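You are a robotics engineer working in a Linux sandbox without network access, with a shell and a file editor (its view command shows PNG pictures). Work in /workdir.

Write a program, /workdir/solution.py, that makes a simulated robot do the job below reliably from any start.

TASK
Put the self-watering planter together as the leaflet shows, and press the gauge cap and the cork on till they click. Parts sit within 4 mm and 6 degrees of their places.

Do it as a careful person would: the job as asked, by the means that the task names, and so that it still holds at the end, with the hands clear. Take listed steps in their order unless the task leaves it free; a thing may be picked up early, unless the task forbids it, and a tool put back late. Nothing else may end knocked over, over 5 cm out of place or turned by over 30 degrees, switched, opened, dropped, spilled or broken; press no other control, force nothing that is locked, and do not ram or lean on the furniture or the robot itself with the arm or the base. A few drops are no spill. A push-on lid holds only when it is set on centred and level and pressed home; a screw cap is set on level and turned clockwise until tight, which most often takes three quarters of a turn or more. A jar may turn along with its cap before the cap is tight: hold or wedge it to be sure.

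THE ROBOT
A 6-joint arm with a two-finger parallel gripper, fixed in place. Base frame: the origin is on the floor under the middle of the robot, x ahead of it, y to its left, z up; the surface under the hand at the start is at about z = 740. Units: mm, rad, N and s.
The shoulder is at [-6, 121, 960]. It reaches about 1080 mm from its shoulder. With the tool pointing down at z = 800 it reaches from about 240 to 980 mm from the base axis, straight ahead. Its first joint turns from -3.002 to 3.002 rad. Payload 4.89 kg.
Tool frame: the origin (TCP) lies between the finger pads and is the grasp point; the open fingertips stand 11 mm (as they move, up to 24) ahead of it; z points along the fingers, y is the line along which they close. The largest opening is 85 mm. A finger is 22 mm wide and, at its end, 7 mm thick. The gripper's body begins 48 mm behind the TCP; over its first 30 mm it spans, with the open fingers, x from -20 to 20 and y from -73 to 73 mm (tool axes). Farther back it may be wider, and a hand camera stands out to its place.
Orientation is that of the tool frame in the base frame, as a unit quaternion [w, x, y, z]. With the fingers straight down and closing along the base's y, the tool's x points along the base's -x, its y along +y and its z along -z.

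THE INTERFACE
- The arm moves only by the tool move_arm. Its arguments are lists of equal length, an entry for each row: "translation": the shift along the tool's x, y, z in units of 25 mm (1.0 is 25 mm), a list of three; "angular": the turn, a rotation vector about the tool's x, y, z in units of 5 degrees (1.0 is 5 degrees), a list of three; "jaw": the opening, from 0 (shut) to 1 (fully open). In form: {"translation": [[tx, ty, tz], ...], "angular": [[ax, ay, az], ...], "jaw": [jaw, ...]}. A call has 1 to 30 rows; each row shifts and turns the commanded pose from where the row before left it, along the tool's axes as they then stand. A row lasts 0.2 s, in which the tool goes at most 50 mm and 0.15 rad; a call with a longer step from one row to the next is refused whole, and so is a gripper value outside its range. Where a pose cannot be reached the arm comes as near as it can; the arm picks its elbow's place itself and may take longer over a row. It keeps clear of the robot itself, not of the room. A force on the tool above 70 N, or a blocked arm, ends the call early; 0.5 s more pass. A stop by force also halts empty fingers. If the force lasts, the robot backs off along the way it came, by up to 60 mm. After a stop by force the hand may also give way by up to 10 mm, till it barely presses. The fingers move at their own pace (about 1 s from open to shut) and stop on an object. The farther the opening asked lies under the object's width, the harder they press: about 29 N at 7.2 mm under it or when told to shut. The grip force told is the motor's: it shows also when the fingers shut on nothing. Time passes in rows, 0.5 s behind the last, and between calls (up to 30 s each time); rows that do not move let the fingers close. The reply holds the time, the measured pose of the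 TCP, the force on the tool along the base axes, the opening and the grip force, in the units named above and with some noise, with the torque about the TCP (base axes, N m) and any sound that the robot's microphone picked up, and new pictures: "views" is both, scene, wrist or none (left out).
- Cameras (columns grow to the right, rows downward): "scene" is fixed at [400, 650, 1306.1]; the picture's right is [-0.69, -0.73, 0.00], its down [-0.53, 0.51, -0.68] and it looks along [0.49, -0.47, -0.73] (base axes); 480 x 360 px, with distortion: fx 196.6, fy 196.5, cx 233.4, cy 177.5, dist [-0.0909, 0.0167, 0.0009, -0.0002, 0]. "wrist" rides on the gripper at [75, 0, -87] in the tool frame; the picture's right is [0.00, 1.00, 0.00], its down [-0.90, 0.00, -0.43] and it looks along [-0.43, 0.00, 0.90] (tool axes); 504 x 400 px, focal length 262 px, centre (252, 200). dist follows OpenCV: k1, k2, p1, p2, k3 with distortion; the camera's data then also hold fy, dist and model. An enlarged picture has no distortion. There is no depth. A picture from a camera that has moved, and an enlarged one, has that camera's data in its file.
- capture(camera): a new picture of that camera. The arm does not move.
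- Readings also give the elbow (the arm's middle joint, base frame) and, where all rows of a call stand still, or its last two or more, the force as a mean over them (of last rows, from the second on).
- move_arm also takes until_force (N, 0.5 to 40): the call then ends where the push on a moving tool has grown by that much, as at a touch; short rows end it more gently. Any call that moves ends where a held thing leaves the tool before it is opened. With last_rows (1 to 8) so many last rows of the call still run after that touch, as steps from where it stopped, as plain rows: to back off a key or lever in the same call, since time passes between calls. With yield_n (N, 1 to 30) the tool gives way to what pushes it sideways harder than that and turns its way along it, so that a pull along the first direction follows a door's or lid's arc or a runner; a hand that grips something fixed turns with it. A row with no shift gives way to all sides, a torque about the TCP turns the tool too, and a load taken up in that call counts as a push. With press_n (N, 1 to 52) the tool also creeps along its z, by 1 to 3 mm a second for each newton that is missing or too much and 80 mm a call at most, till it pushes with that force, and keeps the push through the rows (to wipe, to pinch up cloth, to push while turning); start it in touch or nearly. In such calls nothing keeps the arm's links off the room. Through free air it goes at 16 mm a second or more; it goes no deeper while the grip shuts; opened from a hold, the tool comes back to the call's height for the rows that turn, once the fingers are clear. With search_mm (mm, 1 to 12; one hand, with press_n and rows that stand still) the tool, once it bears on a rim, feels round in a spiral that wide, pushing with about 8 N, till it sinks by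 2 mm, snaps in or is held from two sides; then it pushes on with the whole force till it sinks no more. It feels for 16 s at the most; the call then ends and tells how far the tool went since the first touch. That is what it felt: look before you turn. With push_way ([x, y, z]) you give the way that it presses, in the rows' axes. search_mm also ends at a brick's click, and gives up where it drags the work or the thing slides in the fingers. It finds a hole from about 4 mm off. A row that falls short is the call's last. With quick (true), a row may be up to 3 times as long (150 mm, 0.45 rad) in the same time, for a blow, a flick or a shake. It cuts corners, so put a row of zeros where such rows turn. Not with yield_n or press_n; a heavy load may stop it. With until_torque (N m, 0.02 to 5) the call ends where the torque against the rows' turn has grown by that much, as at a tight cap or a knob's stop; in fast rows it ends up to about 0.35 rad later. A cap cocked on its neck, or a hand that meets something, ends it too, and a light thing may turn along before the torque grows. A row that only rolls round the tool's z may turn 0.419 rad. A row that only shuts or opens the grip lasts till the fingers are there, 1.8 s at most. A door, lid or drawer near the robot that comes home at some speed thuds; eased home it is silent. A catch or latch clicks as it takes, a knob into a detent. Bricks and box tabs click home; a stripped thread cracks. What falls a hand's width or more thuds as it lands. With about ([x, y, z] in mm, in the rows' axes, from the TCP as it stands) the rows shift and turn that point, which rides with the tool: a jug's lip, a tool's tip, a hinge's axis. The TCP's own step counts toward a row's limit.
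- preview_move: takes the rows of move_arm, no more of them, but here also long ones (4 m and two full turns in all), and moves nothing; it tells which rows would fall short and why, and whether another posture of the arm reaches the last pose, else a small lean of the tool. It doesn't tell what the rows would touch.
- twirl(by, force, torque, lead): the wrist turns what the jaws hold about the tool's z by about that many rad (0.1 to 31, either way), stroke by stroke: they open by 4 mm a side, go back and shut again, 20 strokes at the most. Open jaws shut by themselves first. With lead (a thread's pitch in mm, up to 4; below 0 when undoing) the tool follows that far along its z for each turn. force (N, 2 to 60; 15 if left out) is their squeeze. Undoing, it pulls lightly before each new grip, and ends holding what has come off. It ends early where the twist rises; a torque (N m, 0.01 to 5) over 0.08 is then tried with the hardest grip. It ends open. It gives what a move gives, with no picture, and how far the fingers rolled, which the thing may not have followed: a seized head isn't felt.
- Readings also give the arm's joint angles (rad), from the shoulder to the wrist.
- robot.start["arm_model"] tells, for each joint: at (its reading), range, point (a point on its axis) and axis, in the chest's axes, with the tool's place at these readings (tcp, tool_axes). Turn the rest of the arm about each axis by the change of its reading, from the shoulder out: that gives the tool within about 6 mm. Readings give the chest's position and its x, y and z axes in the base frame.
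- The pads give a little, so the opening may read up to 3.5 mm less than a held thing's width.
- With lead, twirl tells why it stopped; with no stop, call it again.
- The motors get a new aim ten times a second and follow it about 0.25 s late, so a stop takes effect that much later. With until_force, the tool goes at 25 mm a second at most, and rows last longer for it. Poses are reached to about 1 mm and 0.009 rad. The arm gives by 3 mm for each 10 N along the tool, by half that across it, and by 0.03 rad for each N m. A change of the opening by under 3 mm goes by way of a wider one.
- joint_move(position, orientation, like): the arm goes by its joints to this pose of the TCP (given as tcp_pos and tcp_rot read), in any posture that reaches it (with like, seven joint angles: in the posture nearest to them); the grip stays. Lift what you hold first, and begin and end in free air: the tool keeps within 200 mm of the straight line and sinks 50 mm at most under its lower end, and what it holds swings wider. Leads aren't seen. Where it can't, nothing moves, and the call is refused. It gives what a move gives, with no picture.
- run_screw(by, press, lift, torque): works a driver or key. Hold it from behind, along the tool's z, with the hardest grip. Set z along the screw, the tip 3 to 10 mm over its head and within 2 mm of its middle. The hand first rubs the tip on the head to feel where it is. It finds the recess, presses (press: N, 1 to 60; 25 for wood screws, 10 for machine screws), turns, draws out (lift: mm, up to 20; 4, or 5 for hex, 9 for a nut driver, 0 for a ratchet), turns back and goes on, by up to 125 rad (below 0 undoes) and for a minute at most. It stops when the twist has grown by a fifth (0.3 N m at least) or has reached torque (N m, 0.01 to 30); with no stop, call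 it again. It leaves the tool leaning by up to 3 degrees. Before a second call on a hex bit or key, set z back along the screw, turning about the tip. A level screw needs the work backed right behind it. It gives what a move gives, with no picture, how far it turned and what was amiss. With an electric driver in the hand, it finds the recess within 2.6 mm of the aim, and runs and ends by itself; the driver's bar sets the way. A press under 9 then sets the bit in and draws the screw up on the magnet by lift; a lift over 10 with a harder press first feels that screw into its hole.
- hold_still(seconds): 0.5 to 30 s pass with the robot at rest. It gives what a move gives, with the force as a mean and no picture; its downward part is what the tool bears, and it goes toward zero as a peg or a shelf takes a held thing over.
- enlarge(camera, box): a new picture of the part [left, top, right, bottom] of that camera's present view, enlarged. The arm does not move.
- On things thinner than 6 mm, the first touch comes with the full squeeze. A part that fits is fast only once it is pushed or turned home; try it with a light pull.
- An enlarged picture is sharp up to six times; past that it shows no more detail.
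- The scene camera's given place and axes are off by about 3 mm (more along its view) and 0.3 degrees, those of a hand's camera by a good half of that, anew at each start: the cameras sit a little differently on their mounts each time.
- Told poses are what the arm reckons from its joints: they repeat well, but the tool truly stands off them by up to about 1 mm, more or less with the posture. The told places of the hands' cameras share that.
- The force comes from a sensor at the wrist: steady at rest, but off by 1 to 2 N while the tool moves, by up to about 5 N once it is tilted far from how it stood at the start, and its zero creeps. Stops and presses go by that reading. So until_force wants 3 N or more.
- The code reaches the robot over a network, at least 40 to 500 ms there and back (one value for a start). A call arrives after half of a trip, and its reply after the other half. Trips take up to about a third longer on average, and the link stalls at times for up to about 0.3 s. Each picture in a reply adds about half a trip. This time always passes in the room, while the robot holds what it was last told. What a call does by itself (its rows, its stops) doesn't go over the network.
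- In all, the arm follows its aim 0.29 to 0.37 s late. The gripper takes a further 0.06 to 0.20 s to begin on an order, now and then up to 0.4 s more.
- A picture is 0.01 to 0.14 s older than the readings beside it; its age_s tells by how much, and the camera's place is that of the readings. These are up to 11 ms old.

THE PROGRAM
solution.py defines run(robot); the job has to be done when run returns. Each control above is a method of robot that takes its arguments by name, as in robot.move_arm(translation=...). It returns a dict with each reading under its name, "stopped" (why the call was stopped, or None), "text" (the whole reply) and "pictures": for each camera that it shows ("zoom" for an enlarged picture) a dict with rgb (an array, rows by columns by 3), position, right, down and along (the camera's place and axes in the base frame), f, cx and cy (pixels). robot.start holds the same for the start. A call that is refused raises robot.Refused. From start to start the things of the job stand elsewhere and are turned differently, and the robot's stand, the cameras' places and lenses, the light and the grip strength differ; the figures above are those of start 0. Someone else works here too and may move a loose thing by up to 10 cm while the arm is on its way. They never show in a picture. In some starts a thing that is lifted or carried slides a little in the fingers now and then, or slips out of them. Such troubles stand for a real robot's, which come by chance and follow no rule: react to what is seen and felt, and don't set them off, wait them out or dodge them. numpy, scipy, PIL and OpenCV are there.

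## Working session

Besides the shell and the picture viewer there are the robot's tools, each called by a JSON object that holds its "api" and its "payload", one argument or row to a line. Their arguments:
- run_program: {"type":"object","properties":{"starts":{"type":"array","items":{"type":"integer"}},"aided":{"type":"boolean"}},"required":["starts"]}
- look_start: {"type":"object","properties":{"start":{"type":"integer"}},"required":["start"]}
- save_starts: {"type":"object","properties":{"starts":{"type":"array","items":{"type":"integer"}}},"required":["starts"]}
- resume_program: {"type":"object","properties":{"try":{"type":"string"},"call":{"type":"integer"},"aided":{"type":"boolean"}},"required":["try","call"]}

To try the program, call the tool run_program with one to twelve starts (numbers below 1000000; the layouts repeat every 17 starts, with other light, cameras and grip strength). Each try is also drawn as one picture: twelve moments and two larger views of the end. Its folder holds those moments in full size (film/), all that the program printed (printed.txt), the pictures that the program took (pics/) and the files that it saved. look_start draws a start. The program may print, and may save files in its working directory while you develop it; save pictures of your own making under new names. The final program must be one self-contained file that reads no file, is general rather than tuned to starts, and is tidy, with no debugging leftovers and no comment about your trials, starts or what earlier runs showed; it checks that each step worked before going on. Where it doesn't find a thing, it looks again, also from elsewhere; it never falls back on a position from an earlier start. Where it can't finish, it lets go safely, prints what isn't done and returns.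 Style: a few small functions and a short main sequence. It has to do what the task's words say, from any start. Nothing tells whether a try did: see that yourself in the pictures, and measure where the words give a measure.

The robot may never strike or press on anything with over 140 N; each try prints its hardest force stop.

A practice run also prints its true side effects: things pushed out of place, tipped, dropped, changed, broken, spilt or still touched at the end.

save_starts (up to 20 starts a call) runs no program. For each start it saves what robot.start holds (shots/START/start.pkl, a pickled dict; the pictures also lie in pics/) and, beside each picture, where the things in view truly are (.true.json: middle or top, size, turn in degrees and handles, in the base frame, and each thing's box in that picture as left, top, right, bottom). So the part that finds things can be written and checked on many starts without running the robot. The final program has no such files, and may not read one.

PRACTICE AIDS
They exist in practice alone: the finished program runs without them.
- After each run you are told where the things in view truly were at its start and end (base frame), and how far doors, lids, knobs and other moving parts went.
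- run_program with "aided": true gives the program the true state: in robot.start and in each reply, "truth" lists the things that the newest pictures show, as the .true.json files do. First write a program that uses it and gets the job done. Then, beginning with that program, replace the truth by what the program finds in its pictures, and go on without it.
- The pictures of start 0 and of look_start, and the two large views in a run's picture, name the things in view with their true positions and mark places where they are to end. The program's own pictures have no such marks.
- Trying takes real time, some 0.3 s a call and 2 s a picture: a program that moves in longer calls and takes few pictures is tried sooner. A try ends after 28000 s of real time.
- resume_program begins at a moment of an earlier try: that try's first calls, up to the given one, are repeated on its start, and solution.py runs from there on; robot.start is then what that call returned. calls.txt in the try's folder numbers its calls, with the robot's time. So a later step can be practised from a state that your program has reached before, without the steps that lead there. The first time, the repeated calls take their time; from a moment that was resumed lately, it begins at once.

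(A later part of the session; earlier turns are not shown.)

```bash
cd /workdir && cat src/c_arm.py
```

```text
# ---------------------------------------------------------------- the arm

SHOULDER = np.array([60.0, 0.0, 960.0])
DOWN = turn(pitch=180)
OPEN = 85.0


def posture(tool):
    """For a pose of the tool: the first and the last joint's angle, and the centres of the three wrist joints."""
    wrist = apply(tool, (0, 0, -242))
    x, y, _ = wrist - SHOULDER
    swing = np.degrees(np.arctan2(y, x) - np.arcsin(134 / max(np.hypot(x, y), 134)))
    side = turn(swing)[:3, 1]
    link = np.cross(side, tool[:3, 2])
    link *= 100 / np.linalg.norm(link)
    roll = np.degrees(np.arctan2(link @ tool[:3, 1], link @ tool[:3, 0]))
    return swing, roll, np.array([wrist, wrist + link, wrist + link - 134 * side])


def reachable(tool):
    """Whether the arm gets there without stretching, overturning its wrist or folding onto itself."""
    _, roll, joints = posture(tool)
    outer, middle, inner = joints - SHOULDER
    cramped = np.hypot(*outer[:2]) < 280 or (inner - middle) @ tool[:3, 2] > 88
    return np.linalg.norm(inner) < 805 and abs(roll) < 165 and not cramped


def raised(tool, height):
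    """The pose at that height or higher, drawn towards the base as far as the reach asks."""
    tool = shift(z=max(height - tool[2, 3], 0)) @ tool
    inward = shift(*(SHOULDER - place_of(tool))[:2] / 80)
    while not reachable(tool) and np.hypot(*tool[:2, 3]) > 600:
        tool = inward @ tool
    return tool


def heading(tool):
    """The tool's yaw, counted the way that the wrist turns to get there."""
    swing, roll, _ = posture(tool)
    return swing + roll + wrap(yaw_of(tool) - swing - roll)


def between(start, goal, pace):
    """Poses up to goal, pace mm apart at most."""
    yaws = heading(start), heading(goal)
    first, last = (Rotation.from_matrix((turn(-yaw) @ p)[:3, :3]) for yaw, p in zip(yaws, (start, goal)))
    lean, way = (first.inv() * last).as_rotvec(), place_of(goal) - place_of(start)
    angle = abs(yaws[1] - yaws[0]) + np.degrees(np.linalg.norm(lean))
    count = int(max(np.linalg.norm(way) / pace, angle / min(pace, 7.5))) + 1
    for share in np.arange(1, count + 1) / count:
        pose = shift(*(place_of(start) + share * way)) @ turn(yaws[0] + share * (yaws[1] - yaws[0]))
        pose[:3, :3] = pose[:3, :3] @ (first * Rotation.from_rotvec(share * lean)).as_matrix()
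        yield pose


def route(start, goals, pace):
    return [pose for leg in zip([start, *goals], goals) for pose in between(*leg, pace)]


def roomiest(options, room, enough):
    """The first option with enough room, else the one with the most; and its room."""
    best = None
    for option in options:
        gap = room(option)
        if best is None or gap > best[1]:
            best = option, gap
        if gap >= enough:
            break
    return best or (None, -np.inf)


def hand_points(opening):
    fingers = [box_points(box, 8) for box in finger_boxes(opening)]
    return np.vstack(fingers + [box_points(box, 16) for box in BODY_BOXES])


def clearance(tool, points, things):
    """The least gap from the wrist and the points that ride with the tool to the things and the table's wall."""
    world, joints = apply(tool, points), posture(tool)[2]
    if not reachable(tool) or world[:, 2].min() < TABLE + 1:
        return -np.inf
    wall = things.table[:, 1].min() - 25
    gaps = [joints[:, 2].min() - TABLE - 70, joints[:, 1].min() - wall - 70, world[:, 1].min() - wall]
    for name, pose in things.items():
        gaps.append(distance(name, pose, joints).min() - 70)
        if distance(name, pose, world[::40]).min() < 110:
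            gaps.append(distance(name, pose, world).min())
    return min(gaps)


class Hand:
    """The gripper with its camera.

    pose is where it was measured and aim where it is commanded to be; part names what it holds,
    and held is that part's pose in the tool frame.
    """

    def __init__(self, robot):
        self.robot, self.opening, self.mount = robot, OPEN, np.eye(4)
        self.part, self.held, self.clicked = None, None, False
        self.note(robot.start)
        self.aim = self.pose
        self.lens = View(robot.start["pictures"]["wrist"], self.pose, self.width, self.mount)
        self.eye = inv(self.pose) @ self.lens.camera

    def note(self, reply):
        self.pose = shift(*reply["tcp_pos"])
        self.pose[:3, :3] = Rotation.from_quat(np.roll(reply["tcp_rot"], -1)).as_matrix()
        self.width = reply["width"]
        self.clicked |= any(sound in str(reply.get("heard")) for sound in ("snap", "click"))

    def load(self):
        """What it holds, as a scene of its own."""
        return {self.part: self.pose @ self.held} if self.part else {}

    def points(self):
        """Points that span the hand and what it holds, in the tool frame."""
        points = hand_points(max(self.width, self.opening))
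        return np.vstack([points, corners(self.part, self.held)]) if self.part else points

    def follow(self, poses, **options):
        """Runs one row for each pose; tells why it stopped, if it did."""
        for batch in (poses[k:k + 30] for k in range(0, len(poses), 30)):
            rows = np.array([step_of(inv(a) @ b) for a, b in zip([self.aim, *batch], batch)])
            try:
                reply = self.robot.move_arm(translation=(rows[:, :3] / 25).tolist(), angular=(rows[:, 3:] / 5).tolist(),
                                            jaw=[self.opening / OPEN] * len(rows), **options)
            except self.robot.Refused as refusal:
                raise Trouble(f"a move was refused ({refusal})") from None
            self.note(reply)
            error = step_of(inv(batch[-1]) @ self.pose)
            lost = reply["stopped"] or "press_n" in options or np.abs(error).max() > 2.5
            self.aim = self.pose if lost else batch[-1] @ nudge(error / 4)
            if self.part and (self.width < 4 or "left the tool" in str(reply["stopped"])):
                self.part = None
                raise Trouble("it slipped out of the fingers")
            if reply["stopped"]:
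                return reply["stopped"]
        return None

    def move(self, *goals, pace=40):
        """Goes through the goals in free air and comes to rest at the last."""
        for _ in range(3):
            if stopped := self.follow(route(self.aim, goals, pace) + [goals[-1]]):
                raise Blocked(f"the arm met something ({stopped})")
            miss = np.linalg.norm(place_of(self.pose) - place_of(goals[-1]))
            if miss > 25:
                raise Trouble("it is out of reach")
            if miss < 1.5:
                return
            goals = goals[-1:]

    def lift(self, rise):
        self.move(raised(self.aim, self.aim[2, 3] + rise), pace=15)

    def travel(self, goal, things):
        """Up, across and down, by the lowest way on which hand and load pass well clear."""
        points, ends = self.points(), (self.pose, goal)
        plumb = [self.pose, *(shift(*place_of(pose)) @ turn(yaw_of(pose)) @ DOWN for pose in ends), goal]
        ways = ([raised(pose, height) for pose in poses] for poses in (ends, plumb) for height in range(900, 1200, 25))
        way, _ = roomiest(ways, lambda way: min(clearance(pose, points, things) for pose in route(way[0], way, 30)), 30)
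        self.move(*way, goal)

    def feel(self, goal, pace, force=6):
        """Goes towards goal; tells whether it touched something first."""
        return bool(self.follow(list(between(self.aim, goal, pace)), until_force=force))

    def press(self, force, rows, **options):
        """Presses straight down."""
        self.follow([self.aim] * rows, press_n=force, push_way=(-self.pose[2, :3]).tolist(), **options)

    def grip(self, opening):
        self.part, self.opening = None, float(min(opening, OPEN))
        self.follow([self.aim] * 2)

    def look(self, points=None, margin=10):
        """A picture, enlarged round the points if any are given."""
        size = self.lens.size
        low, span = 0 * size, size
        if points is not None:
            camera = self.pose @ self.eye @ self.mount
            pixels = np.clip(self.lens.pixels(points, camera), 0, size)
            border = margin * self.lens.f / np.linalg.norm(points.mean(0) - place_of(camera))
            span = size * np.clip(((np.ptp(pixels, axis=0) + 2 * border) / size).max(), 0.25, 1)
            low = np.clip((pixels.min(0) + pixels.max(0) - span) / 2, 0, size - span)
        reply = self.robot.enlarge(camera="wrist", box=np.rint([*low, *(low + span)]).astype(int).tolist())
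        return View(reply["pictures"]["zoom"], self.pose, self.width, self.mount)
```

```bash
cd /workdir && cat src/d_job.py
```

```text
# ---------------------------------------------------------------- knowing where things are

AREA = np.array([(230, -550), (1150, 900)])
STATIONS = [(470, 420), (470, 0), (760, -20), (720, 440)]
LOOKS = (0, 70, -70)
THINGS = ["trough", "leaflet", "cover", "wick", "holder", "blue", "orange", "green", "float", "cork", "tube", "cap"]
# the leans at which a fallen part comes to rest
FALLEN = {"green": [79], "orange": [79], "blue": [79], "tube": [86.5], "float": [0, 63, 90, 117],
          "cap": [90, 180], "cork": [68, 90, 180]}


class Scene(dict):
    """The things' poses by name, with the table's outline and the parts that make up the planter."""

    def __init__(self, poses=(), table=AREA):
        super().__init__(poses)
        self.table, self.planter = table, ["trough"]

    def without(self, *names):
        return Scene({name: pose for name, pose in self.items() if name not in names}, self.table)

    def anchor(self):
        """The part by which the planter is measured."""
        return "cover" if "cover" in self.planter else "trough"

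    def standing(self, name):
        """How a thing stands, relative to the table under it."""
        heights = {"float": 6, "cover": 69 * ("cover" in self.planter)}
        return LEAFLET if name == "leaflet" else shift(z=heights.get(name, 0))

    def put(self, name, pose):
        """Notes a thing's pose; the planter keeps its ends, and its parts go along with it."""
        if name in self.planter and name in self:
            change = pose @ turn(180 * (pose[:3, 0] @ self[name][:3, 0] < 0)) @ inv(self[name])
            self.update({part: change @ self[part] for part in self.planter})
        else:
            self[name] = pose


def view_from(hand, things, x, y, height, yaw, points=None):
    """A picture from above that place, from the given height or as much higher as the things ask."""
    hand.opening = 0 if hand.part else OPEN
    tools = (raised(shift(x, y) @ turn(yaw) @ DOWN, z) for z in np.arange(height, 1150, 25))
    hand.travel(roomiest(tools, lambda tool: clearance(tool, hand.points(), things), 30)[0], things)
    view = hand.look(points)
    for name, pose in hand.load().items():
        view.mask(view.free, corners(name, pose))
    return view


def survey(hand, scene, yaw, missing=()):
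    """Looks over the table and notes where the known things and the missing ones stand; returns the pictures."""
    hand.move(raised(hand.pose, 1130))
    views = [view_from(hand, scene, x, y, 1130, yaw) for x, y in STATIONS]
    if not scene:
        scene.table = table_outline(views, AREA)
    for name in THINGS:
        if name in missing or name in scene and (name not in scene.planter or name == scene.anchor()):
            others = scene.without(*scene.planter) if name in scene.planter else scene.without(name)
            pose = recognise(views, name, [scene.standing(name)], others, scene.table, AREA)
            known = agreement(views, name, scene[name], others) + 0.1 if name in scene else 0
            if pose is not None and agreement(views, name, pose, others) > known:
                scene.put(name, pose)
    return views


def explore(hand, scene):
    """Finds every thing, looking from other sides for any that doesn't show."""
    for yaw in LOOKS:
        survey(hand, scene, yaw, THINGS)
        if len(scene) == len(THINGS):
            return
    if "trough" not in scene:
        raise Trouble("the trough is not to be seen")


def calibrate(hand, scene):
    """Corrects the camera's told place by measuring the trough from several sides; finds the cradle's end."""
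    pose, others = scene["trough"], scene.without("trough")
    sightings = []
    for yaw in (-90, 0, 90, -45, 45, -110, 110):
        x, y, _ = apply(shift(*place_of(pose)) @ turn(yaw), (-35, 0, 0))
        view = view_from(hand, scene, x, y, 1050, yaw)
        seen, _ = fit([view], "trough", pose, others, shift(*place_of(pose)), (10, 10, 7, 0, 0, 2), 8)
        sightings.append((view, seen))
        for group in combinations(sightings, 3):
            terms = np.vstack([np.hstack([np.eye(3)[:, :2], -view.camera[:3, :3]]) for view, _ in group])
            places = np.hstack([place_of(seen) - (0, 0, TABLE) for _, seen in group])
            solution = np.linalg.lstsq(terms, places, rcond=None)[0]
            if np.abs(terms @ solution - places).max() < 0.9:
                hand.mount = shift(*solution[2:])
                pose = shift(*solution[:2], TABLE) @ turn(yaw_of(group[0][1]))
                view = hand.look()
                scene["trough"] = max(pose, pose @ turn(180), key=lambda p: agreement([view], "cradle", p, {}))
                return
    raise Trouble("the trough can't be measured")


def track(hand, scene, name):
    """Measures a thing afresh from where the hand is; tells whether it is still about where it was."""
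    pose, others = scene[name], scene.without(name) | hand.load()
    pose, share = fit([hand.look(corners(name, pose), 12)], name, pose, others, *leeway(name, pose, 8))
    if share > 0.45:
        scene.put(name, pose)
    return share > 0.45


def locate(hand, scene, name):
    """Looks all over the table for a lost part, then closely at how it lies; tells whether it was found."""
    rests = [scene.standing(name)] + [resting(name, lean) for lean in FALLEN.get(name, [])]
    views, ruled_out = [], {}
    for yaw in LOOKS:
        views += survey(hand, scene, yaw)
        guess = recognise(views, name, rests, scene | ruled_out, scene.table, AREA)
        if guess is None:
            continue
        low, high = np.percentile(corners(name, guess), [0, 100], axis=0) + [[-25, -25, 0], [25, 25, 0]]
        x, y, _ = (low + high) / 2
        close = [view_from(hand, scene, x, y, 950, np.degrees(np.arctan2(y, x)) + side, box_points((low, high), 500))
                 for side in (-100, -10, 80)]
        pose = recognise(close, name, rests, scene, scene.table, np.array([low[:2] - 30, high[:2] + 30]))
        if pose is not None and agreement(close, name, pose, scene) > 0.4:
            scene[name] = pose
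            return True
        ruled_out = {name: guess}
    return False


# ---------------------------------------------------------------- choosing a grip

@dataclass
class Step:
    """How a part goes onto its base, and how it is held."""
    base: str
    seat: tuple             # x and z of the part's place, in the base's frame
    entry: float            # the part first meets its base this far above its place
    width: float            # the opening with the part held
    height: float           # of the fingertips above the part's underside
    holds: tuple = tuple((0, side) for side in range(0, 360, 15))  # where along it, and from which side
    aside: tuple = (0, 0)   # in the tool frame: from there the camera sees past the part to its base
    slack: float = 8        # once it is this near its place, nothing can hold it up
    clicks: bool = False


STEPS = {
    "wick": Step("trough", (-40, 7), 68, 30, 28, ((-10, 0), (10, 180), (-30, 0), (30, 180)), (0, 90), 3),
    "cover": Step("trough", (0, 69), 6, 21, 6, ((-6, 90), (-6, 270)), (-70, 0), 3),
    "green": Step("cover", (-108, -24), 42, 56.4, 46),
    "orange": Step("cover", (-40, -24), 42, 56.4, 44),
    "blue": Step("cover", (28, -24), 42, 56.4, 44),
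    "tube": Step("cover", (128, -52), 70, 30.4, 72),
    "float": Step("tube", (0, 4), 92, 12.5, 97),
    "cap": Step("tube", (0, 88), 8, 30.4, 20, clicks=True),
    "cork": Step("cover", (83, 22), 14, 31.4, 15.5, clicks=True),
}
SPARE = 20


def seat_of(scene, name):
    step = STEPS[name]
    return scene[step.base] @ shift(x=step.seat[0], z=step.seat[1])


def grip_at(name, spot, height, side, tilt):
    """The tool's pose, in the part's frame, that pinches it there."""
    return shift(x=spot, z=height) @ turn(side, tilt) @ DOWN @ shift(z=6 - tip_lead(STEPS[name].width))


def upright_grips(name, pose):
    """Grips for a part that stands; the plainest come first."""
    step = STEPS[name]
    holds = sorted(step.holds, key=lambda hold: (abs(hold[0]), abs(wrap(yaw_of(pose) + hold[1] - 45))))
    for tilt in (0, -8, 8, -16, 16, -24, 24, -32, 32):
        height = step.height + 6 * np.cos(np.radians(tilt)) + 11 * np.sin(np.radians(abs(tilt)))
        yield from (grip_at(name, spot, height, side, tilt) for spot, side in holds)


def turning_grips(name, pose, lean):
    """Grips for a fallen part that is to be set down at that lean; those that tilt the hand least come first."""
    fingertips = box_points(finger_boxes(STEPS[name].width)[0], 50)
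    options = []
    for side, tilt in product(range(0, 360, 30), range(-160, 161, 8)):
        grip = grip_at(name, 0, STEPS[name].height + 6, side, tilt)
        tool = pose @ grip
        steepest = 180 - min(lean_of(tool), lean_of(turn(pitch=lean) @ turn(-side) @ grip))
        if abs(tool[2, 1]) < 0.2 and steepest < 75:
            rise = max(TABLE + 3 - apply(tool, fingertips)[:, 2].min(), 0)
            options.append((steepest, inv(pose) @ shift(z=rise) @ tool))
    return [grip for _, grip in sorted(options, key=lambda option: option[0])]


def room_at(tool, points, things, rise):
    """The least clearance on the way down to a pose."""
    return min(clearance(shift(z=z) @ tool, points, things) for z in np.linspace(0, rise, 4))


def placing(scene, name, held):
    """The tool's pose that brings a part, held like this, to its place; and the room there."""
    step, seat = STEPS[name], seat_of(scene, name)
    spins = range(0, 360, 90) if is_round(name) else (0, 180) if name == "wick" else (0,)
    tools = [seat @ turn(spin - is_round(name) * yaw_of(inv(held))) @ inv(held) for spin in spins]
    tools.sort(key=lambda tool: abs(wrap(yaw_of(tool) - yaw_of(seat) - 180)))
    things, points = scene.without(name, "trough", "cover", "wick", step.base), hand_points(step.width + 7)
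    return roomiest(tools, lambda tool: room_at(tool, points, things, step.entry + 30), 4)


def free_spot(scene, name, near):
    """A place on the table, near that point and in easy reach, with room for the part and the hand."""
    spots = box_points(((400, scene.table[:, 1].min() + 300, TABLE + 30), (800, 700, TABLE + 30)), 25)
    spots = spots[np.hypot(spots[:, 0], spots[:, 1]) < 780]
    rooms = [[cv2.pointPolygonTest(scene.table, (x, y), True) for x, y, _ in spots]]
    rooms += [distance(other, pose, spots) for other, pose in scene.without(name).items()]
    lack = np.maximum(corners(name, np.eye(4))[:, 0].max() + 110 - np.min(rooms, axis=0), 0)
    x, y, _ = spots[np.argmin(10 * lack + np.linalg.norm(spots - near, axis=1))]
    return shift(x, y, TABLE)


def parking(scene, name, held, spot, lean):
    """The tool's pose that sets a part, held like this, down on that spot at that lean; and the room there."""
    rest = resting(name, lean) @ turn(-yaw_of(inv(held)))
    tools = [spot @ turn(spin) @ rest @ inv(held) for spin in range(0, 360, 30)]
    tools.sort(key=lambda tool: abs(posture(tool)[1]))
    points = np.vstack([hand_points(STEPS[name].width + SPARE), corners(name, held @ inv(rest) @ shift(z=2) @ rest)])
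    return roomiest(tools, lambda tool: room_at(tool, points, scene.without(name), 60), 20)


def choose_grip(scene, name, grips, destination):
    """The grip that leaves room both where the part is and where it is going, or None."""
    points, things = hand_points(STEPS[name].width + SPARE), scene.without(name)

    def room(grip):
        gap = room_at(scene[name] @ grip, points, things, 75)
        return min(gap, 3 * destination(inv(grip))[1]) if gap > -3 else gap

    grip, gap = roomiest(grips, room, 12)
    return grip if gap > -3 else None


# ---------------------------------------------------------------- handling a part

def take(hand, scene, name, grip):
    """Grips a part and lifts it."""
    if grip is None:
        del scene[name]
        raise Trouble("there is no room to take it")
    width = STEPS[name].width
    hand.opening = width + SPARE
    hand.travel(shift(z=75) @ scene[name] @ grip, scene)
    there = track(hand, scene, name)
    goal = scene.pop(name) @ grip
    if not there:
        raise Trouble("it is no longer where it was")
    hand.move(shift(z=45) @ goal)
    if not hand.feel(goal, 5):
        hand.grip(0)
    if abs(hand.width - width) > 3:
        hand.grip(width + SPARE)
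        hand.lift(75)
        raise Trouble("the fingers missed it")
    hand.part, hand.held, hand.clicked = name, inv(grip), False
    hand.lift(50)


def measure_held(hand, scene):
    """Notes how the part sits in the fingers now; they centre it, so a sideways offset is the camera's."""
    name, pose = hand.part, hand.pose @ hand.held
    pinch = hand.pose @ shift(z=tip_lead(hand.width) - 6)
    spread = (4, 1.5, 5, 1, 10, 0 if is_round(name) else 1)
    seen, _ = fit([hand.look(corners(name, pose))], name, pose, scene, pinch, spread, 10)
    slide = nudge(step_of(inv(pinch) @ seen @ inv(pose) @ pinch) * (1, 0, 1, 0, 1, 1))
    hand.held = inv(hand.pose) @ pinch @ slide @ inv(pinch) @ pose


def let_down(hand):
    """Lowers the held part till it touches, and lets go."""
    gap = corners(hand.part, hand.pose @ hand.held)[:, 2].min() - TABLE
    hand.feel(shift(z=-gap - 12) @ hand.pose, 1.5, 4)
    hand.grip(hand.width + SPARE)
    hand.lift(75)


def set_down(hand, scene, spot, lean=0):
    """Sets the held part down on the table."""
    name = hand.part
    hand.travel(shift(z=60) @ parking(scene, name, hand.held, spot, lean)[0], scene)
    measure_held(hand, scene)
    goal = parking(scene, name, hand.held, spot, lean)[0]
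    hand.travel(shift(z=30) @ goal, scene)
    hand.move(shift(z=12) @ goal, pace=10)
    let_down(hand)
    if lean == 0:
        scene[name] = spot @ turn(yaw_of(goal @ hand.held))


def stand_up(hand, scene, name):
    """Stands a fallen part on its foot; where no grip allows that, lays it down in the open first."""
    spot = free_spot(scene, name, place_of(scene[name]))
    for lean in (0, 90):
        grips = turning_grips(name, scene[name], lean)
        grip = choose_grip(scene, name, grips, lambda held: parking(scene, name, held, spot, lean))
        if grip is not None:
            break
    take(hand, scene, name, grip)
    set_down(hand, scene, spot, lean)


def bring(hand, scene, name):
    """Carries the held part over the planter and measures where that stands."""
    step = STEPS[name]
    for yaw in LOOKS:
        hand.travel(shift(z=step.entry + 120) @ placing(scene, name, hand.held)[0] @ shift(*step.aside), scene)
        if track(hand, scene, scene.anchor()):
            return
        survey(hand, scene, yaw)
    raise Trouble("the planter is not to be seen")


def insert(hand, step, goal, search):
    """Lowers the held part by touch and presses it on if it is to click; tells whether it got home."""
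    def gap():
        return hand.pose[2, 3] - goal[2, 3]

    hand.move(shift(z=step.entry + 12) @ goal, shift(z=step.entry + 4) @ goal, pace=10)
    for force in (6, 9, 12):
        hand.feel(shift(z=-5) @ goal, 1.7, force)
        if gap() < (step.entry / 2 if step.clicks else 2):
            break
    if search and gap() > min(step.slack, step.entry - 2):
        hand.press(12, 3, search_mm=2)
    if not step.clicks:
        return gap() < step.slack
    for force in (25, 40):
        if gap() < step.entry + 1:
            hand.press(force, 10)
        if hand.clicked:
            break
    return hand.clicked


def put_in(hand, scene, name):
    """Takes a standing part to its place and lets go of it there."""
    step = STEPS[name]
    grips = upright_grips(name, scene[name])
    take(hand, scene, name, choose_grip(scene, name, grips, lambda held: placing(scene, name, held)))
    for attempt in range(4):
        bring(hand, scene, name)
        hand.move(shift(z=step.entry + 30) @ placing(scene, name, hand.held)[0], pace=25)
        measure_held(hand, scene)
        goal = placing(scene, name, hand.held)[0]
        home = insert(hand, step, goal, search=attempt > 0)
        if home:
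            hand.grip(step.width + 7)
        hand.lift(goal[2, 3] + step.entry + 40 - hand.pose[2, 3])
        if home:
            return
    raise Trouble("it won't go in")


def is_seated(hand, scene, name):
    """Looks at a part's place from two sides; tells whether the part sits there as it should."""
    seat = seat_of(scene, name)
    points = corners(name, seat)
    views = [view_from(hand, scene, *place_of(seat)[:2], points[:, 2].max() + 90, yaw, points) for yaw in (90, 0)]
    middle = shift(*apply(seat, (0, 0, STEPS[name].height)))
    pose, share = fit(views, name, seat, scene, middle, (5, 5, 6, 4, 4, 0 if is_round(name) else 2), 8)
    if share < 0.5:
        return False
    off = np.linalg.norm(place_of(inv(middle) @ pose @ inv(seat) @ middle))
    seated = off < 4 and lean_of(pose) < 6 and (hand.clicked or not STEPS[name].clicks)
    scene[name] = seat if seated else pose
    return seated


# ---------------------------------------------------------------- the job

def free_hand(hand, scene):
    if hand.part:
        set_down(hand, scene, free_spot(scene, hand.part, place_of(hand.pose)))


def install(hand, scene, name):
    """Works on one part until it is seen in its place."""
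    for _ in range(10):
        try:
            free_hand(hand, scene)
            found = name in scene or locate(hand, scene, name)
            if found and lean_of(scene[name]) > 30:
                stand_up(hand, scene, name)
                continue
            if found:
                put_in(hand, scene, name)
            if is_seated(hand, scene, name):
                scene.planter.append(name)
                return
            if not found and name not in scene:
                break
        except Blocked:
            raise
        except Trouble as trouble:
            print(f"{name}: {trouble}")
    raise Trouble(f"the {name} could not be put in")


def withdraw(hand, scene):
    """Leaves the hand empty and well above the table."""
    with suppress(Trouble):
        free_hand(hand, scene)
    with suppress(Trouble):
        if hand.part:
            let_down(hand)
    with suppress(Trouble):
        hand.move(raised(hand.pose, 1050))


def run(robot):
    hand, scene = Hand(robot), Scene()
    try:
        explore(hand, scene)
        calibrate(hand, scene)
        for name in STEPS:
            install(hand, scene, name)
    except Trouble as trouble:
        print(f"Stopped: {trouble}. Not done: {', '.join(name for name in STEPS if name not in scene.planter)}.")
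    withdraw(hand, scene)
```

```bash
cd /workdir && cat dev/build.py dev/debug.py dev/knock.py dev/calib.py dev/probe.py dev/sum.py; ls runs | tail -30
```

```text
import glob, sys
text = "\n\n\n".join(open(f).read().strip("\n") for f in sorted(glob.glob("/workdir/src/*.py"))) + "\n"
for extra in sys.argv[1:]:
    text += "\n\n" + open(f"/workdir/dev/{extra}.py").read()
compile(text, "solution.py", "exec")
open("/workdir/solution.py", "w").write(text)
print(len(text.splitlines()), "lines")
# ---- development hooks
import pickle, time
np.set_printoptions(suppress=True, precision=2, linewidth=200)
_SHORT = {'clay wick':'wick','bamboo cover':'cover','green potted succulent':'green','orange potted succulent':'orange','blue potted succulent':'blue','gauge tube':'tube','red float':'float','gauge cap':'cap','filler cork':'cork','ceramic trough':'trough','gauge holder':'holder','planter leaflet':'leaflet'}
_D = dict(n=0, truth={}, calls=0, clock=0, hand=None, log=open('log.txt', 'w'))
def _log(*a): print('[%d %.0fs]' % (_D['calls'], _D['clock']), *a, file=_D['log'], flush=True)
_print = print
def print(*a, **k):
    if 'file' not in k: _log('>>', *a)
    if 'file' in k or not any(isinstance(w, str) and w in ('gap', 'pressed', 'seated') for w in a): _print(*a, **k)
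class _Spy:
    def __init__(s, r): s.r = r; s.start = r.start; s.Refused = r.Refused; s.see(r.start, 'start', {})
    def see(s, rep, what, kw):
        _D['clock'] = rep.get('clock', _D['clock'])
        for t in rep.get('truth', []):
            n = _SHORT.get(t['name'], t['name']); old = _D['truth'].get(n); _D['truth'][n] = t
            if old and 'centre' in t and np.linalg.norm(np.subtract(t['centre'], old['centre'])) > 2.5 or old and abs(old.get('tilt', 0) - t.get('tilt', 0)) > 1: _log('   truth', n, old['centre'], '->', t['centre'], t.get('yaw'), t.get('tilt'), t.get('foot_top_z'))
        if what == 'move_arm':
            opt = {k: v for k, v in kw.items() if k not in ('translation', 'angular', 'jaw', 'push_way')}
            _log('      mv', len(kw['jaw']), opt or '', rep['tcp_pos'], 'F', rep['wrist_force'], 'w', rep['width'], rep.get('heard', ''), (rep['stopped'] or '')[:90], 'SHORT' if 'reach' in rep['text'] else '')
    def __getattr__(s, what):
        def call(**kw):
            rep = getattr(s.r, what)(**kw); _D['calls'] += 1; s.see(rep, what, kw); return rep
        return call
_view_init = View.__init__
def _vi(s, picture, tool, width, mount):
    _view_init(s, picture, tool, width, mount); s.args = (picture, tool.copy(), width, mount.copy())
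View.__init__ = _vi
def _overlay(v, name, pose, others):
    im = np.clip((v.args[0]['rgb'][:, :, ::-1] / 255.) ** .65 * 255, 0, 255).astype(np.uint8)
    im = cv2.resize(im, None, fx=1.5, fy=1.5, interpolation=cv2.INTER_CUBIC)
    P, _ = visible_edges(v, name, pose, others)
    for u, w in (v.pixels(apply(pose, P)) + .5) * 1.5 - .5: cv2.circle(im, (int(round(u)), int(round(w))), 1, (0, 255, 0), -1)
    return im
_fit = fit
def fit(views, name, pose, others, frame, spread, *more):
    import sys
    out, share = _fit(views, name, pose, others, frame, spread, *more)
    who = sys._getframe(1).f_code.co_name
    if who == 'recognise': return out, share
    d = inv(frame) @ out @ inv(pose) @ frame
    t = _D['truth'].get(name); err = ''
    if t and 'centre' in t and name != 'leaflet':
        c = corners(name, out); err = 'err %s dz %.1f' % (apply(out, (0, 0, np.ptp(corners(name, np.eye(4))[:, 2]) / 2))[:2] - t['centre'][:2], c[:, 2].min() - t['foot_top_z'][0])
    _D['n'] += 1
    _log('fit%03d' % _D['n'], who, name, 'a=%.2f' % share, 'at', place_of(out).round(1), 'yaw %.1f' % yaw_of(out), 'd', place_of(d).round(1), Rotation.from_matrix(d[:3, :3]).as_rotvec(degrees=True).round(1), err)
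    if who != 'recognise':
        cv2.imwrite('f%03d_%s_%s.jpg' % (_D['n'], who, name), _overlay(views[-1], name, out, others))
        pickle.dump(dict(views=[v.args for v in views], name=name, pose=pose, others=dict(others), frame=frame, spread=spread, out=out, truth=t), open('f%03d_%s_%s.pkl' % (_D['n'], who, name), 'wb'))
    return out, share
_calibrate = calibrate
def calibrate(hand, scene):
    _calibrate(hand, scene); _log('mount', place_of(hand.mount), Rotation.from_matrix(hand.mount[:3, :3]).as_rotvec(degrees=True), 'trough', place_of(scene['trough']), yaw_of(scene['trough']))
_insert = insert
def insert(hand, step, goal, search):
    out = _insert(hand, step, goal, search); _log('>>', hand.part, 'gap', (place_of(hand.pose) - place_of(goal)).round(1), 'snap' if hand.clicked else ''); return out
_seated = is_seated
def is_seated(hand, scene, name):
    out = _seated(hand, scene, name); _log('>>', name, 'seated' if out else 'NOT SEATED'); return out
_locate = locate
def locate(hand, scene, name):
    out = _locate(hand, scene, name); t = _D['truth'].get(name)
    _log('>>', 'located', name, *((corners(name, scene[name]).mean(0).round(), 'lean %.0f' % lean_of(scene[name])) if out else ['NOT']), *(('truth', t['centre'], t['tilt']) if t else ())); return out
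_recognise = recognise
def recognise(views, name, rests, others, table, area):
    t = time.process_time(); out = _recognise(views, name, rests, others, table, area)
    _log('   recog', name, len(views), None if out is None else (corners(name, out).mean(0).round(), round(lean_of(out)), round(agreement(views, name, out, others), 2)), '%.1fs' % (time.process_time() - t))
    if len(rests) > 1:
        _D['n'] += 1; pickle.dump(dict(views=[v.args for v in views], name=name, rests=rests, others=dict(others), table=table, area=area, out=out, truth=_D['truth'].get(name)), open('r%03d_%s.pkl' % (_D['n'], name), 'wb'))
        if out is not None: cv2.imwrite('r%03d_%s.jpg' % (_D['n'], name), _overlay(views[-2], name, out, others))
    return out
_run = run
def run(robot):
    t = time.process_time()
    try: _run(_Spy(robot))
    except Trouble as e: print('TROUBLE', e)
    finally: _log('cpu', time.process_time() - t)
# practice only: lets each listed part fall once, right after it was lifted
_DROP = ['tube', 'float', 'cap', 'cork']
_take = take
def take(hand, scene, name, grip):
    _take(hand, scene, name, grip)
    if name in _DROP:
        _DROP.remove(name)
        rng = np.random.default_rng(int(hand.pose[0, 3]))
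        big = name in ('tube', 'cork', 'wick')
        hand.move(raised(shift(z=rng.uniform(10, 40)) @ hand.pose @ turn(pitch=rng.choice([-1, 1]) * rng.uniform(5 + 20 * big, 15 + 25 * big), roll=rng.uniform(-5, 5)), 0))
        hand.grip(OPEN); hand.follow([hand.pose] * 5)
        raise Trouble('dropped on purpose')
exec(open('/workdir/dev/refit.py').read().split("if __name__")[0])
def skew(v): return np.cross(np.eye(3),v)
def solve(S,rot,wz=1):
    A=[];b=[]
    for v,seen in S:
        R=v.camera[:3,:3]; ray=apply(inv(v.camera),apply(seen,(0,0,60)))
        A.append(np.hstack([np.eye(3)[:,:2],-R,(R@skew(ray))[:,:2]*np.pi/180*rot])*[[1],[1],[wz]]); b.append((place_of(seen)-(0,0,TABLE))*[1,1,wz])
    A=np.vstack(A);b=np.hstack(b); x=np.linalg.lstsq(A,b,rcond=None)[0]
    return x,np.abs(A@x-b).max()
def held(s,mount):
    out=[]
    for f in sorted(glob.glob(f'/workdir/runs/024_start{s}/f*measure_held*.pkl')):
        d=pickle.load(open(f,'rb')); n=d['name']
        if n not in('wick','green','blue','tube','cork'): continue
        a=d['views'][0]; v=View(a[0],a[1],a[2],mount)
        o,_=fit([v],n,d['pose'],d['others'],d['frame'],d['spread'],4)
        H=corners(n,np.eye(4))[:,2].max()
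        out.append([*step_of(inv(d['frame'])@o@inv(d['pose'])@d['frame'])[[1,3,4]],*(d['frame'][:3,:3].T@(apply(o,(0,0,H/2))-d['truth']['centre']))])
    return np.median(out,0)
for s in map(int,sys.argv[1:]):
    d=pickle.load(open(glob.glob(f'/workdir/runs/026_start{s}/calib.pkl')[0],'rb')); pose=d['pose']; S={}
    for yaw,h,a in d['data']:
        v=View(*a); seen,sh=fit([v],'trough',pose,d['others'],shift(*place_of(pose)),(10,10,7,0,0,2),8); S[yaw,h]=(v,seen)
        print(s,yaw,h,'z%.0f'%a[1][2,3],'%.2f'%sh,(place_of(seen)-np.round(place_of(pose),-1)).round(1),end=' | ')
    print()
    for nm,hs,rot,wz in (('flat',(1100,),0,1),('two',(1100,880),1,1),('two wz.3',(1100,880),1,.3),('three',(1100,980,880),1,1)):
        x,r=solve([S[k] for k in S if k[1] in hs],rot,wz)
        print('   %-9s'%nm,(x[:2]-np.round(x[:2],-1)).round(1),x[2:].round(2),'res %.2f'%r,' held y,roll,pitch,e:',held(s,nudge([*x[2:],0])).round(1),flush=True)
import pickle
def run(robot):
    hand, scene = Hand(robot), Scene()
    explore(hand, scene)
    pose, others = scene["trough"], scene.without("trough")
    data = []
    init = View.__init__
    def vi(s, *a): init(s, *a); s.args = a
    View.__init__ = vi
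    for yaw, height in product((-90, 0, 90), (1100, 980, 880)):
        x, y, _ = apply(shift(*place_of(pose)) @ turn(yaw), (-35 if height > 900 else 0, 0, 0))
        view = view_from(hand, scene, x, y, height, yaw)
        data.append((yaw, height, view.args))
    pickle.dump(dict(data=data, pose=pose, others=dict(others)), open('calib.pkl', 'wb'))
"""python3 dev/sum.py runs/X... : one line per part"""
import sys,re
for r in sys.argv[1:]:
    print('==',r)
    line=''
    for l in open(r+'/log.txt'):
        m=re.match(r'\[(\d+) (\d+)s\] (.*)',l); 
        if not m: continue
        c,t,x=m.groups()
        f=re.match(r'fit(\d+) (\w+) (\w+) a=([\d.]+) at .* d \[(.*?)\] \[(.*?)\]',x)
        if f and f[2] not in('recognise','calibrate'):
            d=[float(v) for v in (f[5]+' '+f[6]).split()]
            big=' '.join('%s%.1f'%(k,v) for k,v in zip(['x','y','z','R','P','Y'],d) if abs(v)>=(6 if f[2]=='track' else 1.5))
            line+=' %s:%s %s%s'%(f[2].replace('measure_','').replace('is_','')[:2],f[3][:3],f[4][1:],' <'+big+'>' if big else '')
        elif x.startswith('>>'):
            w=x[3:].split()
            if 'gap' in w[:2] or 'pressed' in w[:2]: line+=' '+w[1][0]+'='+re.search(r'(-?[\d.]+) *\]',x)[1]+('*' if 'snap' in x else '')
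            elif 'seated' in w[:2]: print(c,line); line=''
            else: print(c,line,'!!',x[3:]); line=''
013_start1
014_start1
015_start0
015_start2
015_start3
015_start5
015_start6
015_start7
016_start6
017_start6
018_start8
019_start10
019_start8
019_start9
020_start11
021_start11
022_start11
023_start11
024_start19
024_start24
024_start26
024_start29
024_start30
024_start31
025_start19
026_start24
026_start26
026_start29
026_start30
026_start31
```

View /workdir/start0/pics/000_scene.png

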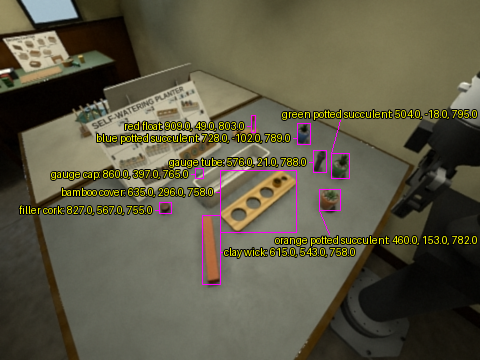

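```bash
cd /workdir && for s in 19 29 30; do echo "== $s"; grep -n -B7 -E ">> (cap|cork) gap" runs/024_start$s/log.txt | grep -E "mv|gap" | cut -c1-170; done
```

```text
== 19
220-[162 416s]       mv 5  [669.0, 23.3, 926.0] F [0.2, -0.5, 0.6] w 30.4   
223-[164 419s]       mv 4  [670.0, 23.1, 899.6] F [0.2, -0.3, 0.4] w 30.4   
225-[165 422s]       mv 11 {'until_force': 6} [670.6, 22.6, 889.5] F [-0.1, 0.0, 1.2] w 30.4  stopped in row 10: the force on the tool changed by as much as was asked; th
226-[166 425s]       mv 10 {'press_n': 25} [670.3, 22.4, 884.7] F [-5.0, 1.4, 25.4] w 30.0 snap  
227:[166 425s] >> cap gap [ 0.5 -0.1 -2.8] snap
251-[186 471s]       mv 4  [669.7, 64.4, 888.5] F [0.4, -0.3, 0.5] w 31.2   
253-[187 474s]       mv 14 {'until_force': 6} [669.7, 64.0, 875.9] F [0.9, -0.1, -0.7] w 31.2  stopped in row 11: the force on the tool changed by as much as was asked; t
255-[188 477s]       mv 10 {'press_n': 25} [669.6, 64.6, 868.7] F [-4.1, 3.6, 23.0] w 31.6 snap  
256:[188 477s] >> cork gap [ 0.1  0.7 -1.7] snap
== 29
217-[161 369s]       mv 5  [770.7, 167.2, 928.6] F [-0.3, -0.2, 1.4] w 30.4   
220-[163 371s]       mv 4  [770.2, 169.4, 901.3] F [0.0, -0.4, 1.0] w 30.4   
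222-[164 374s]       mv 11 {'until_force': 6} [770.7, 168.8, 890.7] F [0.1, -0.2, 2.1] w 30.4  stopped in row 10: the force on the tool changed by as much as was asked; t
223-[165 377s]       mv 10 {'press_n': 25} [770.4, 168.6, 889.4] F [-4.8, 0.2, 24.1] w 30.4 snap  
224:[165 377s] >> cap gap [ 0.4 -0.3  0.2] snap
246-[183 413s]       mv 4  [770.3, 218.8, 888.2] F [0.0, -0.5, 0.8] w 31.2   
248-[184 416s]       mv 14 {'until_force': 6} [770.3, 219.2, 875.2] F [0.8, 0.8, 0.8] w 31.2  stopped in row 11: the force on the tool changed by as much as was asked; th
250-[185 418s]       mv 10 {'press_n': 25} [770.3, 219.2, 870.1] F [-4.6, -1.2, 25.1] w 31.2 snap  
251:[185 418s] >> cork gap [0.2 0.9 0.1] snap
== 30
218-[161 391s]       mv 5  [720.4, 121.7, 926.0] F [0.2, 0.4, -0.1] w 30.7   
221-[163 394s]       mv 4  [719.9, 122.0, 898.9] F [-0.4, 0.1, 0.6] w 30.7   
223-[164 397s]       mv 10 {'until_force': 6} [719.8, 121.8, 889.3] F [0.2, 0.4, 1.5] w 30.7  stopped in row 9: the force on the tool changed by as much as was asked; the
224-[165 400s]       mv 10 {'press_n': 25} [720.0, 121.9, 875.1] F [-3.3, 0.5, 16.3] w 30.3 snap  
225:[165 400s] >> cap gap [  0.2  -0.4 -11.8] snap
247-[183 437s]       mv 4  [719.7, 164.0, 889.5] F [-0.1, 0.2, -0.1] w 31.1   
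249-[184 440s]       mv 14 {'until_force': 6} [719.8, 164.6, 876.5] F [0.4, 0.6, -0.2] w 31.1  stopped in row 11: the force on the tool changed by as much as was asked; t
251-[185 444s]       mv 10 {'press_n': 25} [719.8, 165.1, 868.3] F [-6.3, 1.1, 25.5] w 31.4 snap  
252:[185 444s] >> cork gap [-0.2  0.9 -3.1] snap
```

```bash
cd /workdir && python3 dev/sum.py runs/024_start*; cat dev/refit.py
```

```text
== runs/024_start19
39  tr:wic .80 tr:tro .77 he:wic .73 g=2.3 se:wic .72 <z2.2 R-1.8>
57  tr:cov .73 tr:tro .80 he:cov .73 g=0.4 se:cov .73
76  tr:gre .78 tr:cov .71 he:gre .73 g=0.2 se:gre .67
94  tr:ora .82 tr:cov .67 he:ora .78 g=1.6 se:ora .67 <z1.9 R-1.6>
115  tr:blu .80 tr:cov .69 he:blu .77 g=-0.2 se:blu .69 <R-1.5>
134  tr:tub .76 tr:cov .68 he:tub .74 g=0.1 se:tub .71 <z1.6>
153  tr:flo .81 tr:cov .68 he:flo .75 g=0.7 se:flo .76 <z1.9>
173  tr:cap .65 tr:cov .71 he:cap .68 g=-2.8* se:cap .73 <z1.6>
195  tr:cor .84 tr:cov .75 he:cor .83 g=-1.7* se:cor .83 <P-2.8>
== runs/024_start24
38  tr:wic .73 tr:tro .83 he:wic .76 <z1.8 P3.2> g=-0.2 se:wic .70 <P-1.7>
57  tr:cov .72 tr:tro .76 he:cov .71 g=-0.1 se:cov .70
77  tr:gre .70 tr:cov .65 he:gre .73 g=-0.4 se:gre .72
96  tr:ora .77 tr:cov .62 he:ora .75 g=0. se:ora .67
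115  tr:blu .76 tr:cov .67 he:blu .77 g=-0.3 se:blu .63
135  tr:tub .75 tr:cov .68 he:tub .69 g=0.5 se:tub .60 <y-1.5>
154  tr:flo .77 tr:cov .66 he:flo .71 g=-0.4 se:flo .66 <z2.0>
176  tr:cap .66 tr:cov .70 he:cap .71 g=0.7* se:cap .66
197  tr:cor .76 tr:cov .73 he:cor .75 <z2.8> g=0.5* se:cor .77
== runs/024_start26
40  tr:wic .82 tr:tro .78 he:wic .79 g=2.9 se:wic .71 <z3.0 R-1.9>
68  tr:cov .78 tr:tro .68 he:cov .75 g=7. tr:tro .74 he:cov .74 <z6.4> g=0.7 se:cov .74
90  tr:gre .75 tr:cov .75 he:gre .72 <z3.1> g=2.4 se:gre .71 <z1.5>
110  tr:ora .81 tr:cov .71 he:ora .79 g=1.7 se:ora .73 <z2.3 R-1.9>
130  tr:blu .78 tr:cov .71 he:blu .78 g=-0.1 se:blu .73
149  tr:tub .80 tr:cov .73 he:tub .80 g=0.6 se:tub .72 <z1.9>
168  tr:flo .77 tr:cov .66 he:flo .77 g=0.8 se:flo .78 <z1.9>
175  tr:cap .72 !! cap: it slipped out of the fingers
193  !! located cap [465. 466. 757.] lean 90 truth [460.0, 470.0, 756.0] 90
228  tr:cap .60 he:cap .60 <x-1.7> tr:cap .71 tr:cov .75 he:cap .71 g=-0.6* se:cap .73 <z1.7>
248  tr:cor .81 tr:cov .67 he:cor .77 <x-1.5> g=0.5* se:cor .79 <z2.3 P-4.4>
== runs/024_start29
37  tr:wic .95 tr:tro .72 he:wic .87 <y1.5> g=0.3 se:wic .60
57  tr:cov .74 tr:tro .84 he:cov .74 g=0.8 se:cov .71
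76  tr:gre .76 tr:cov .76 he:gre .75 g=-0.3 se:gre .66
94  tr:ora .80 tr:cov .67 he:ora .77 g=0.2 se:ora .62
113  tr:blu .77 tr:cov .69 he:blu .75 g=1.4 se:blu .70
132  tr:tub .72 tr:cov .67 he:tub .75 g=-0. se:tub .58
151  tr:flo .68 tr:cov .65 he:flo .77 g=-0.4 se:flo .65
172  tr:cap .60 tr:cov .71 he:cap .68 g=0.2* se:cap .59
192  tr:cor .79 tr:cov .70 he:cor .79 g=0.1* se:cor .78 <R-3.5>
== runs/024_start30
37  tr:wic .88 tr:tro .83 he:wic .87 g=0.9 se:wic .64 <z-1.7>
56  tr:cov .75 tr:tro .75 he:cov .75 <y-1.5> g=1. se:cov .68
75  tr:gre .77 tr:cov .66 he:gre .78 g=0.7 se:gre .61 <R1.6>
94  tr:ora .83 tr:cov .68 he:ora .77 <y-1.5> g=0.8 se:ora .59
113  tr:blu .78 tr:cov .69 he:blu .79 <z5.5> g=-0.2 se:blu .65
132  tr:tub .70 tr:cov .73 he:tub .77 g=0.7 se:tub .58
151  tr:flo .75 tr:cov .71 he:flo .75 g=0.4 se:flo .63 <y-1.9>
172  tr:cap .64 tr:cov .74 he:cap .69 g=-11.8* se:cap .65
192  tr:cor .77 tr:cov .72 he:cor .77 g=-3.1* se:cor .80 <P1.7>
== runs/024_start31
38  tr:wic .95 tr:tro .76 he:wic .92 g=-0.3 se:wic .76
59  tr:cov .76 tr:tro .77 he:cov .77 g=2.1 se:cov .70 <z2.2 P-3.5>
80  tr:gre .72 tr:cov .60 he:gre .76 g=-0.2 se:gre .78 <z-1.6>
99  tr:ora .80 tr:cov .69 he:ora .78 g=-0.3 se:ora .76 <z-1.6>
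121  tr:blu .74 tr:cov .68 he:blu .76 g=-0.6 se:blu .78 <z-1.6>
140  tr:tub .76 tr:cov .72 he:tub .76 g=0.2 se:tub .72 <z-1.7>
159  tr:flo .77 tr:cov .71 he:flo .79 g=-0.4 se:flo .76
182  tr:cap .64 tr:cov .73 he:cap .72 g=-1.2* se:cap .72
202  tr:cor .83 tr:cov .68 he:cor .80 g=-0.3* se:cor .89
"""python3 dev/refit.py glob... : redo logged fits offline"""
exec(open('/workdir/dev/lib.py').read())
def load(f):
    d=pickle.load(open(f,'rb')); d['V']=[View(*a) for a in d['views']]
    for v,a in zip(d['V'],d['views']): v.rgb=a[0]['rgb']
    return d
def err(d,out):
    t=d['truth']; n=d['name']; c=corners(n,out)
    return np.r_[apply(out,(0,0,np.ptp(corners(n,np.eye(4))[:,2])/2))[:2]-t['centre'][:2], c[:,2].min()-t['foot_top_z'][0], lean_of(out)-t['tilt']]
if __name__=='__main__':
  for f in sys.argv[1:]:
    d=load(f); t=time.time(); out,a=fit(d['V'],d['name'],d['pose'],d['others'],d['frame'],d['spread'],8 if 'held' in f else 4)
    D=inv(d['frame'])@out@inv(d['pose'])@d['frame']
    print(f.split('runs/')[-1][:-4],'a=%.2f'%a,'d',place_of(D).round(1),Rotation.from_matrix(D[:3,:3]).as_rotvec(degrees=True).round(1),'err',err(d,out).round(1) if d['truth'] else '','%.1fs'%(time.time()-t))
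```

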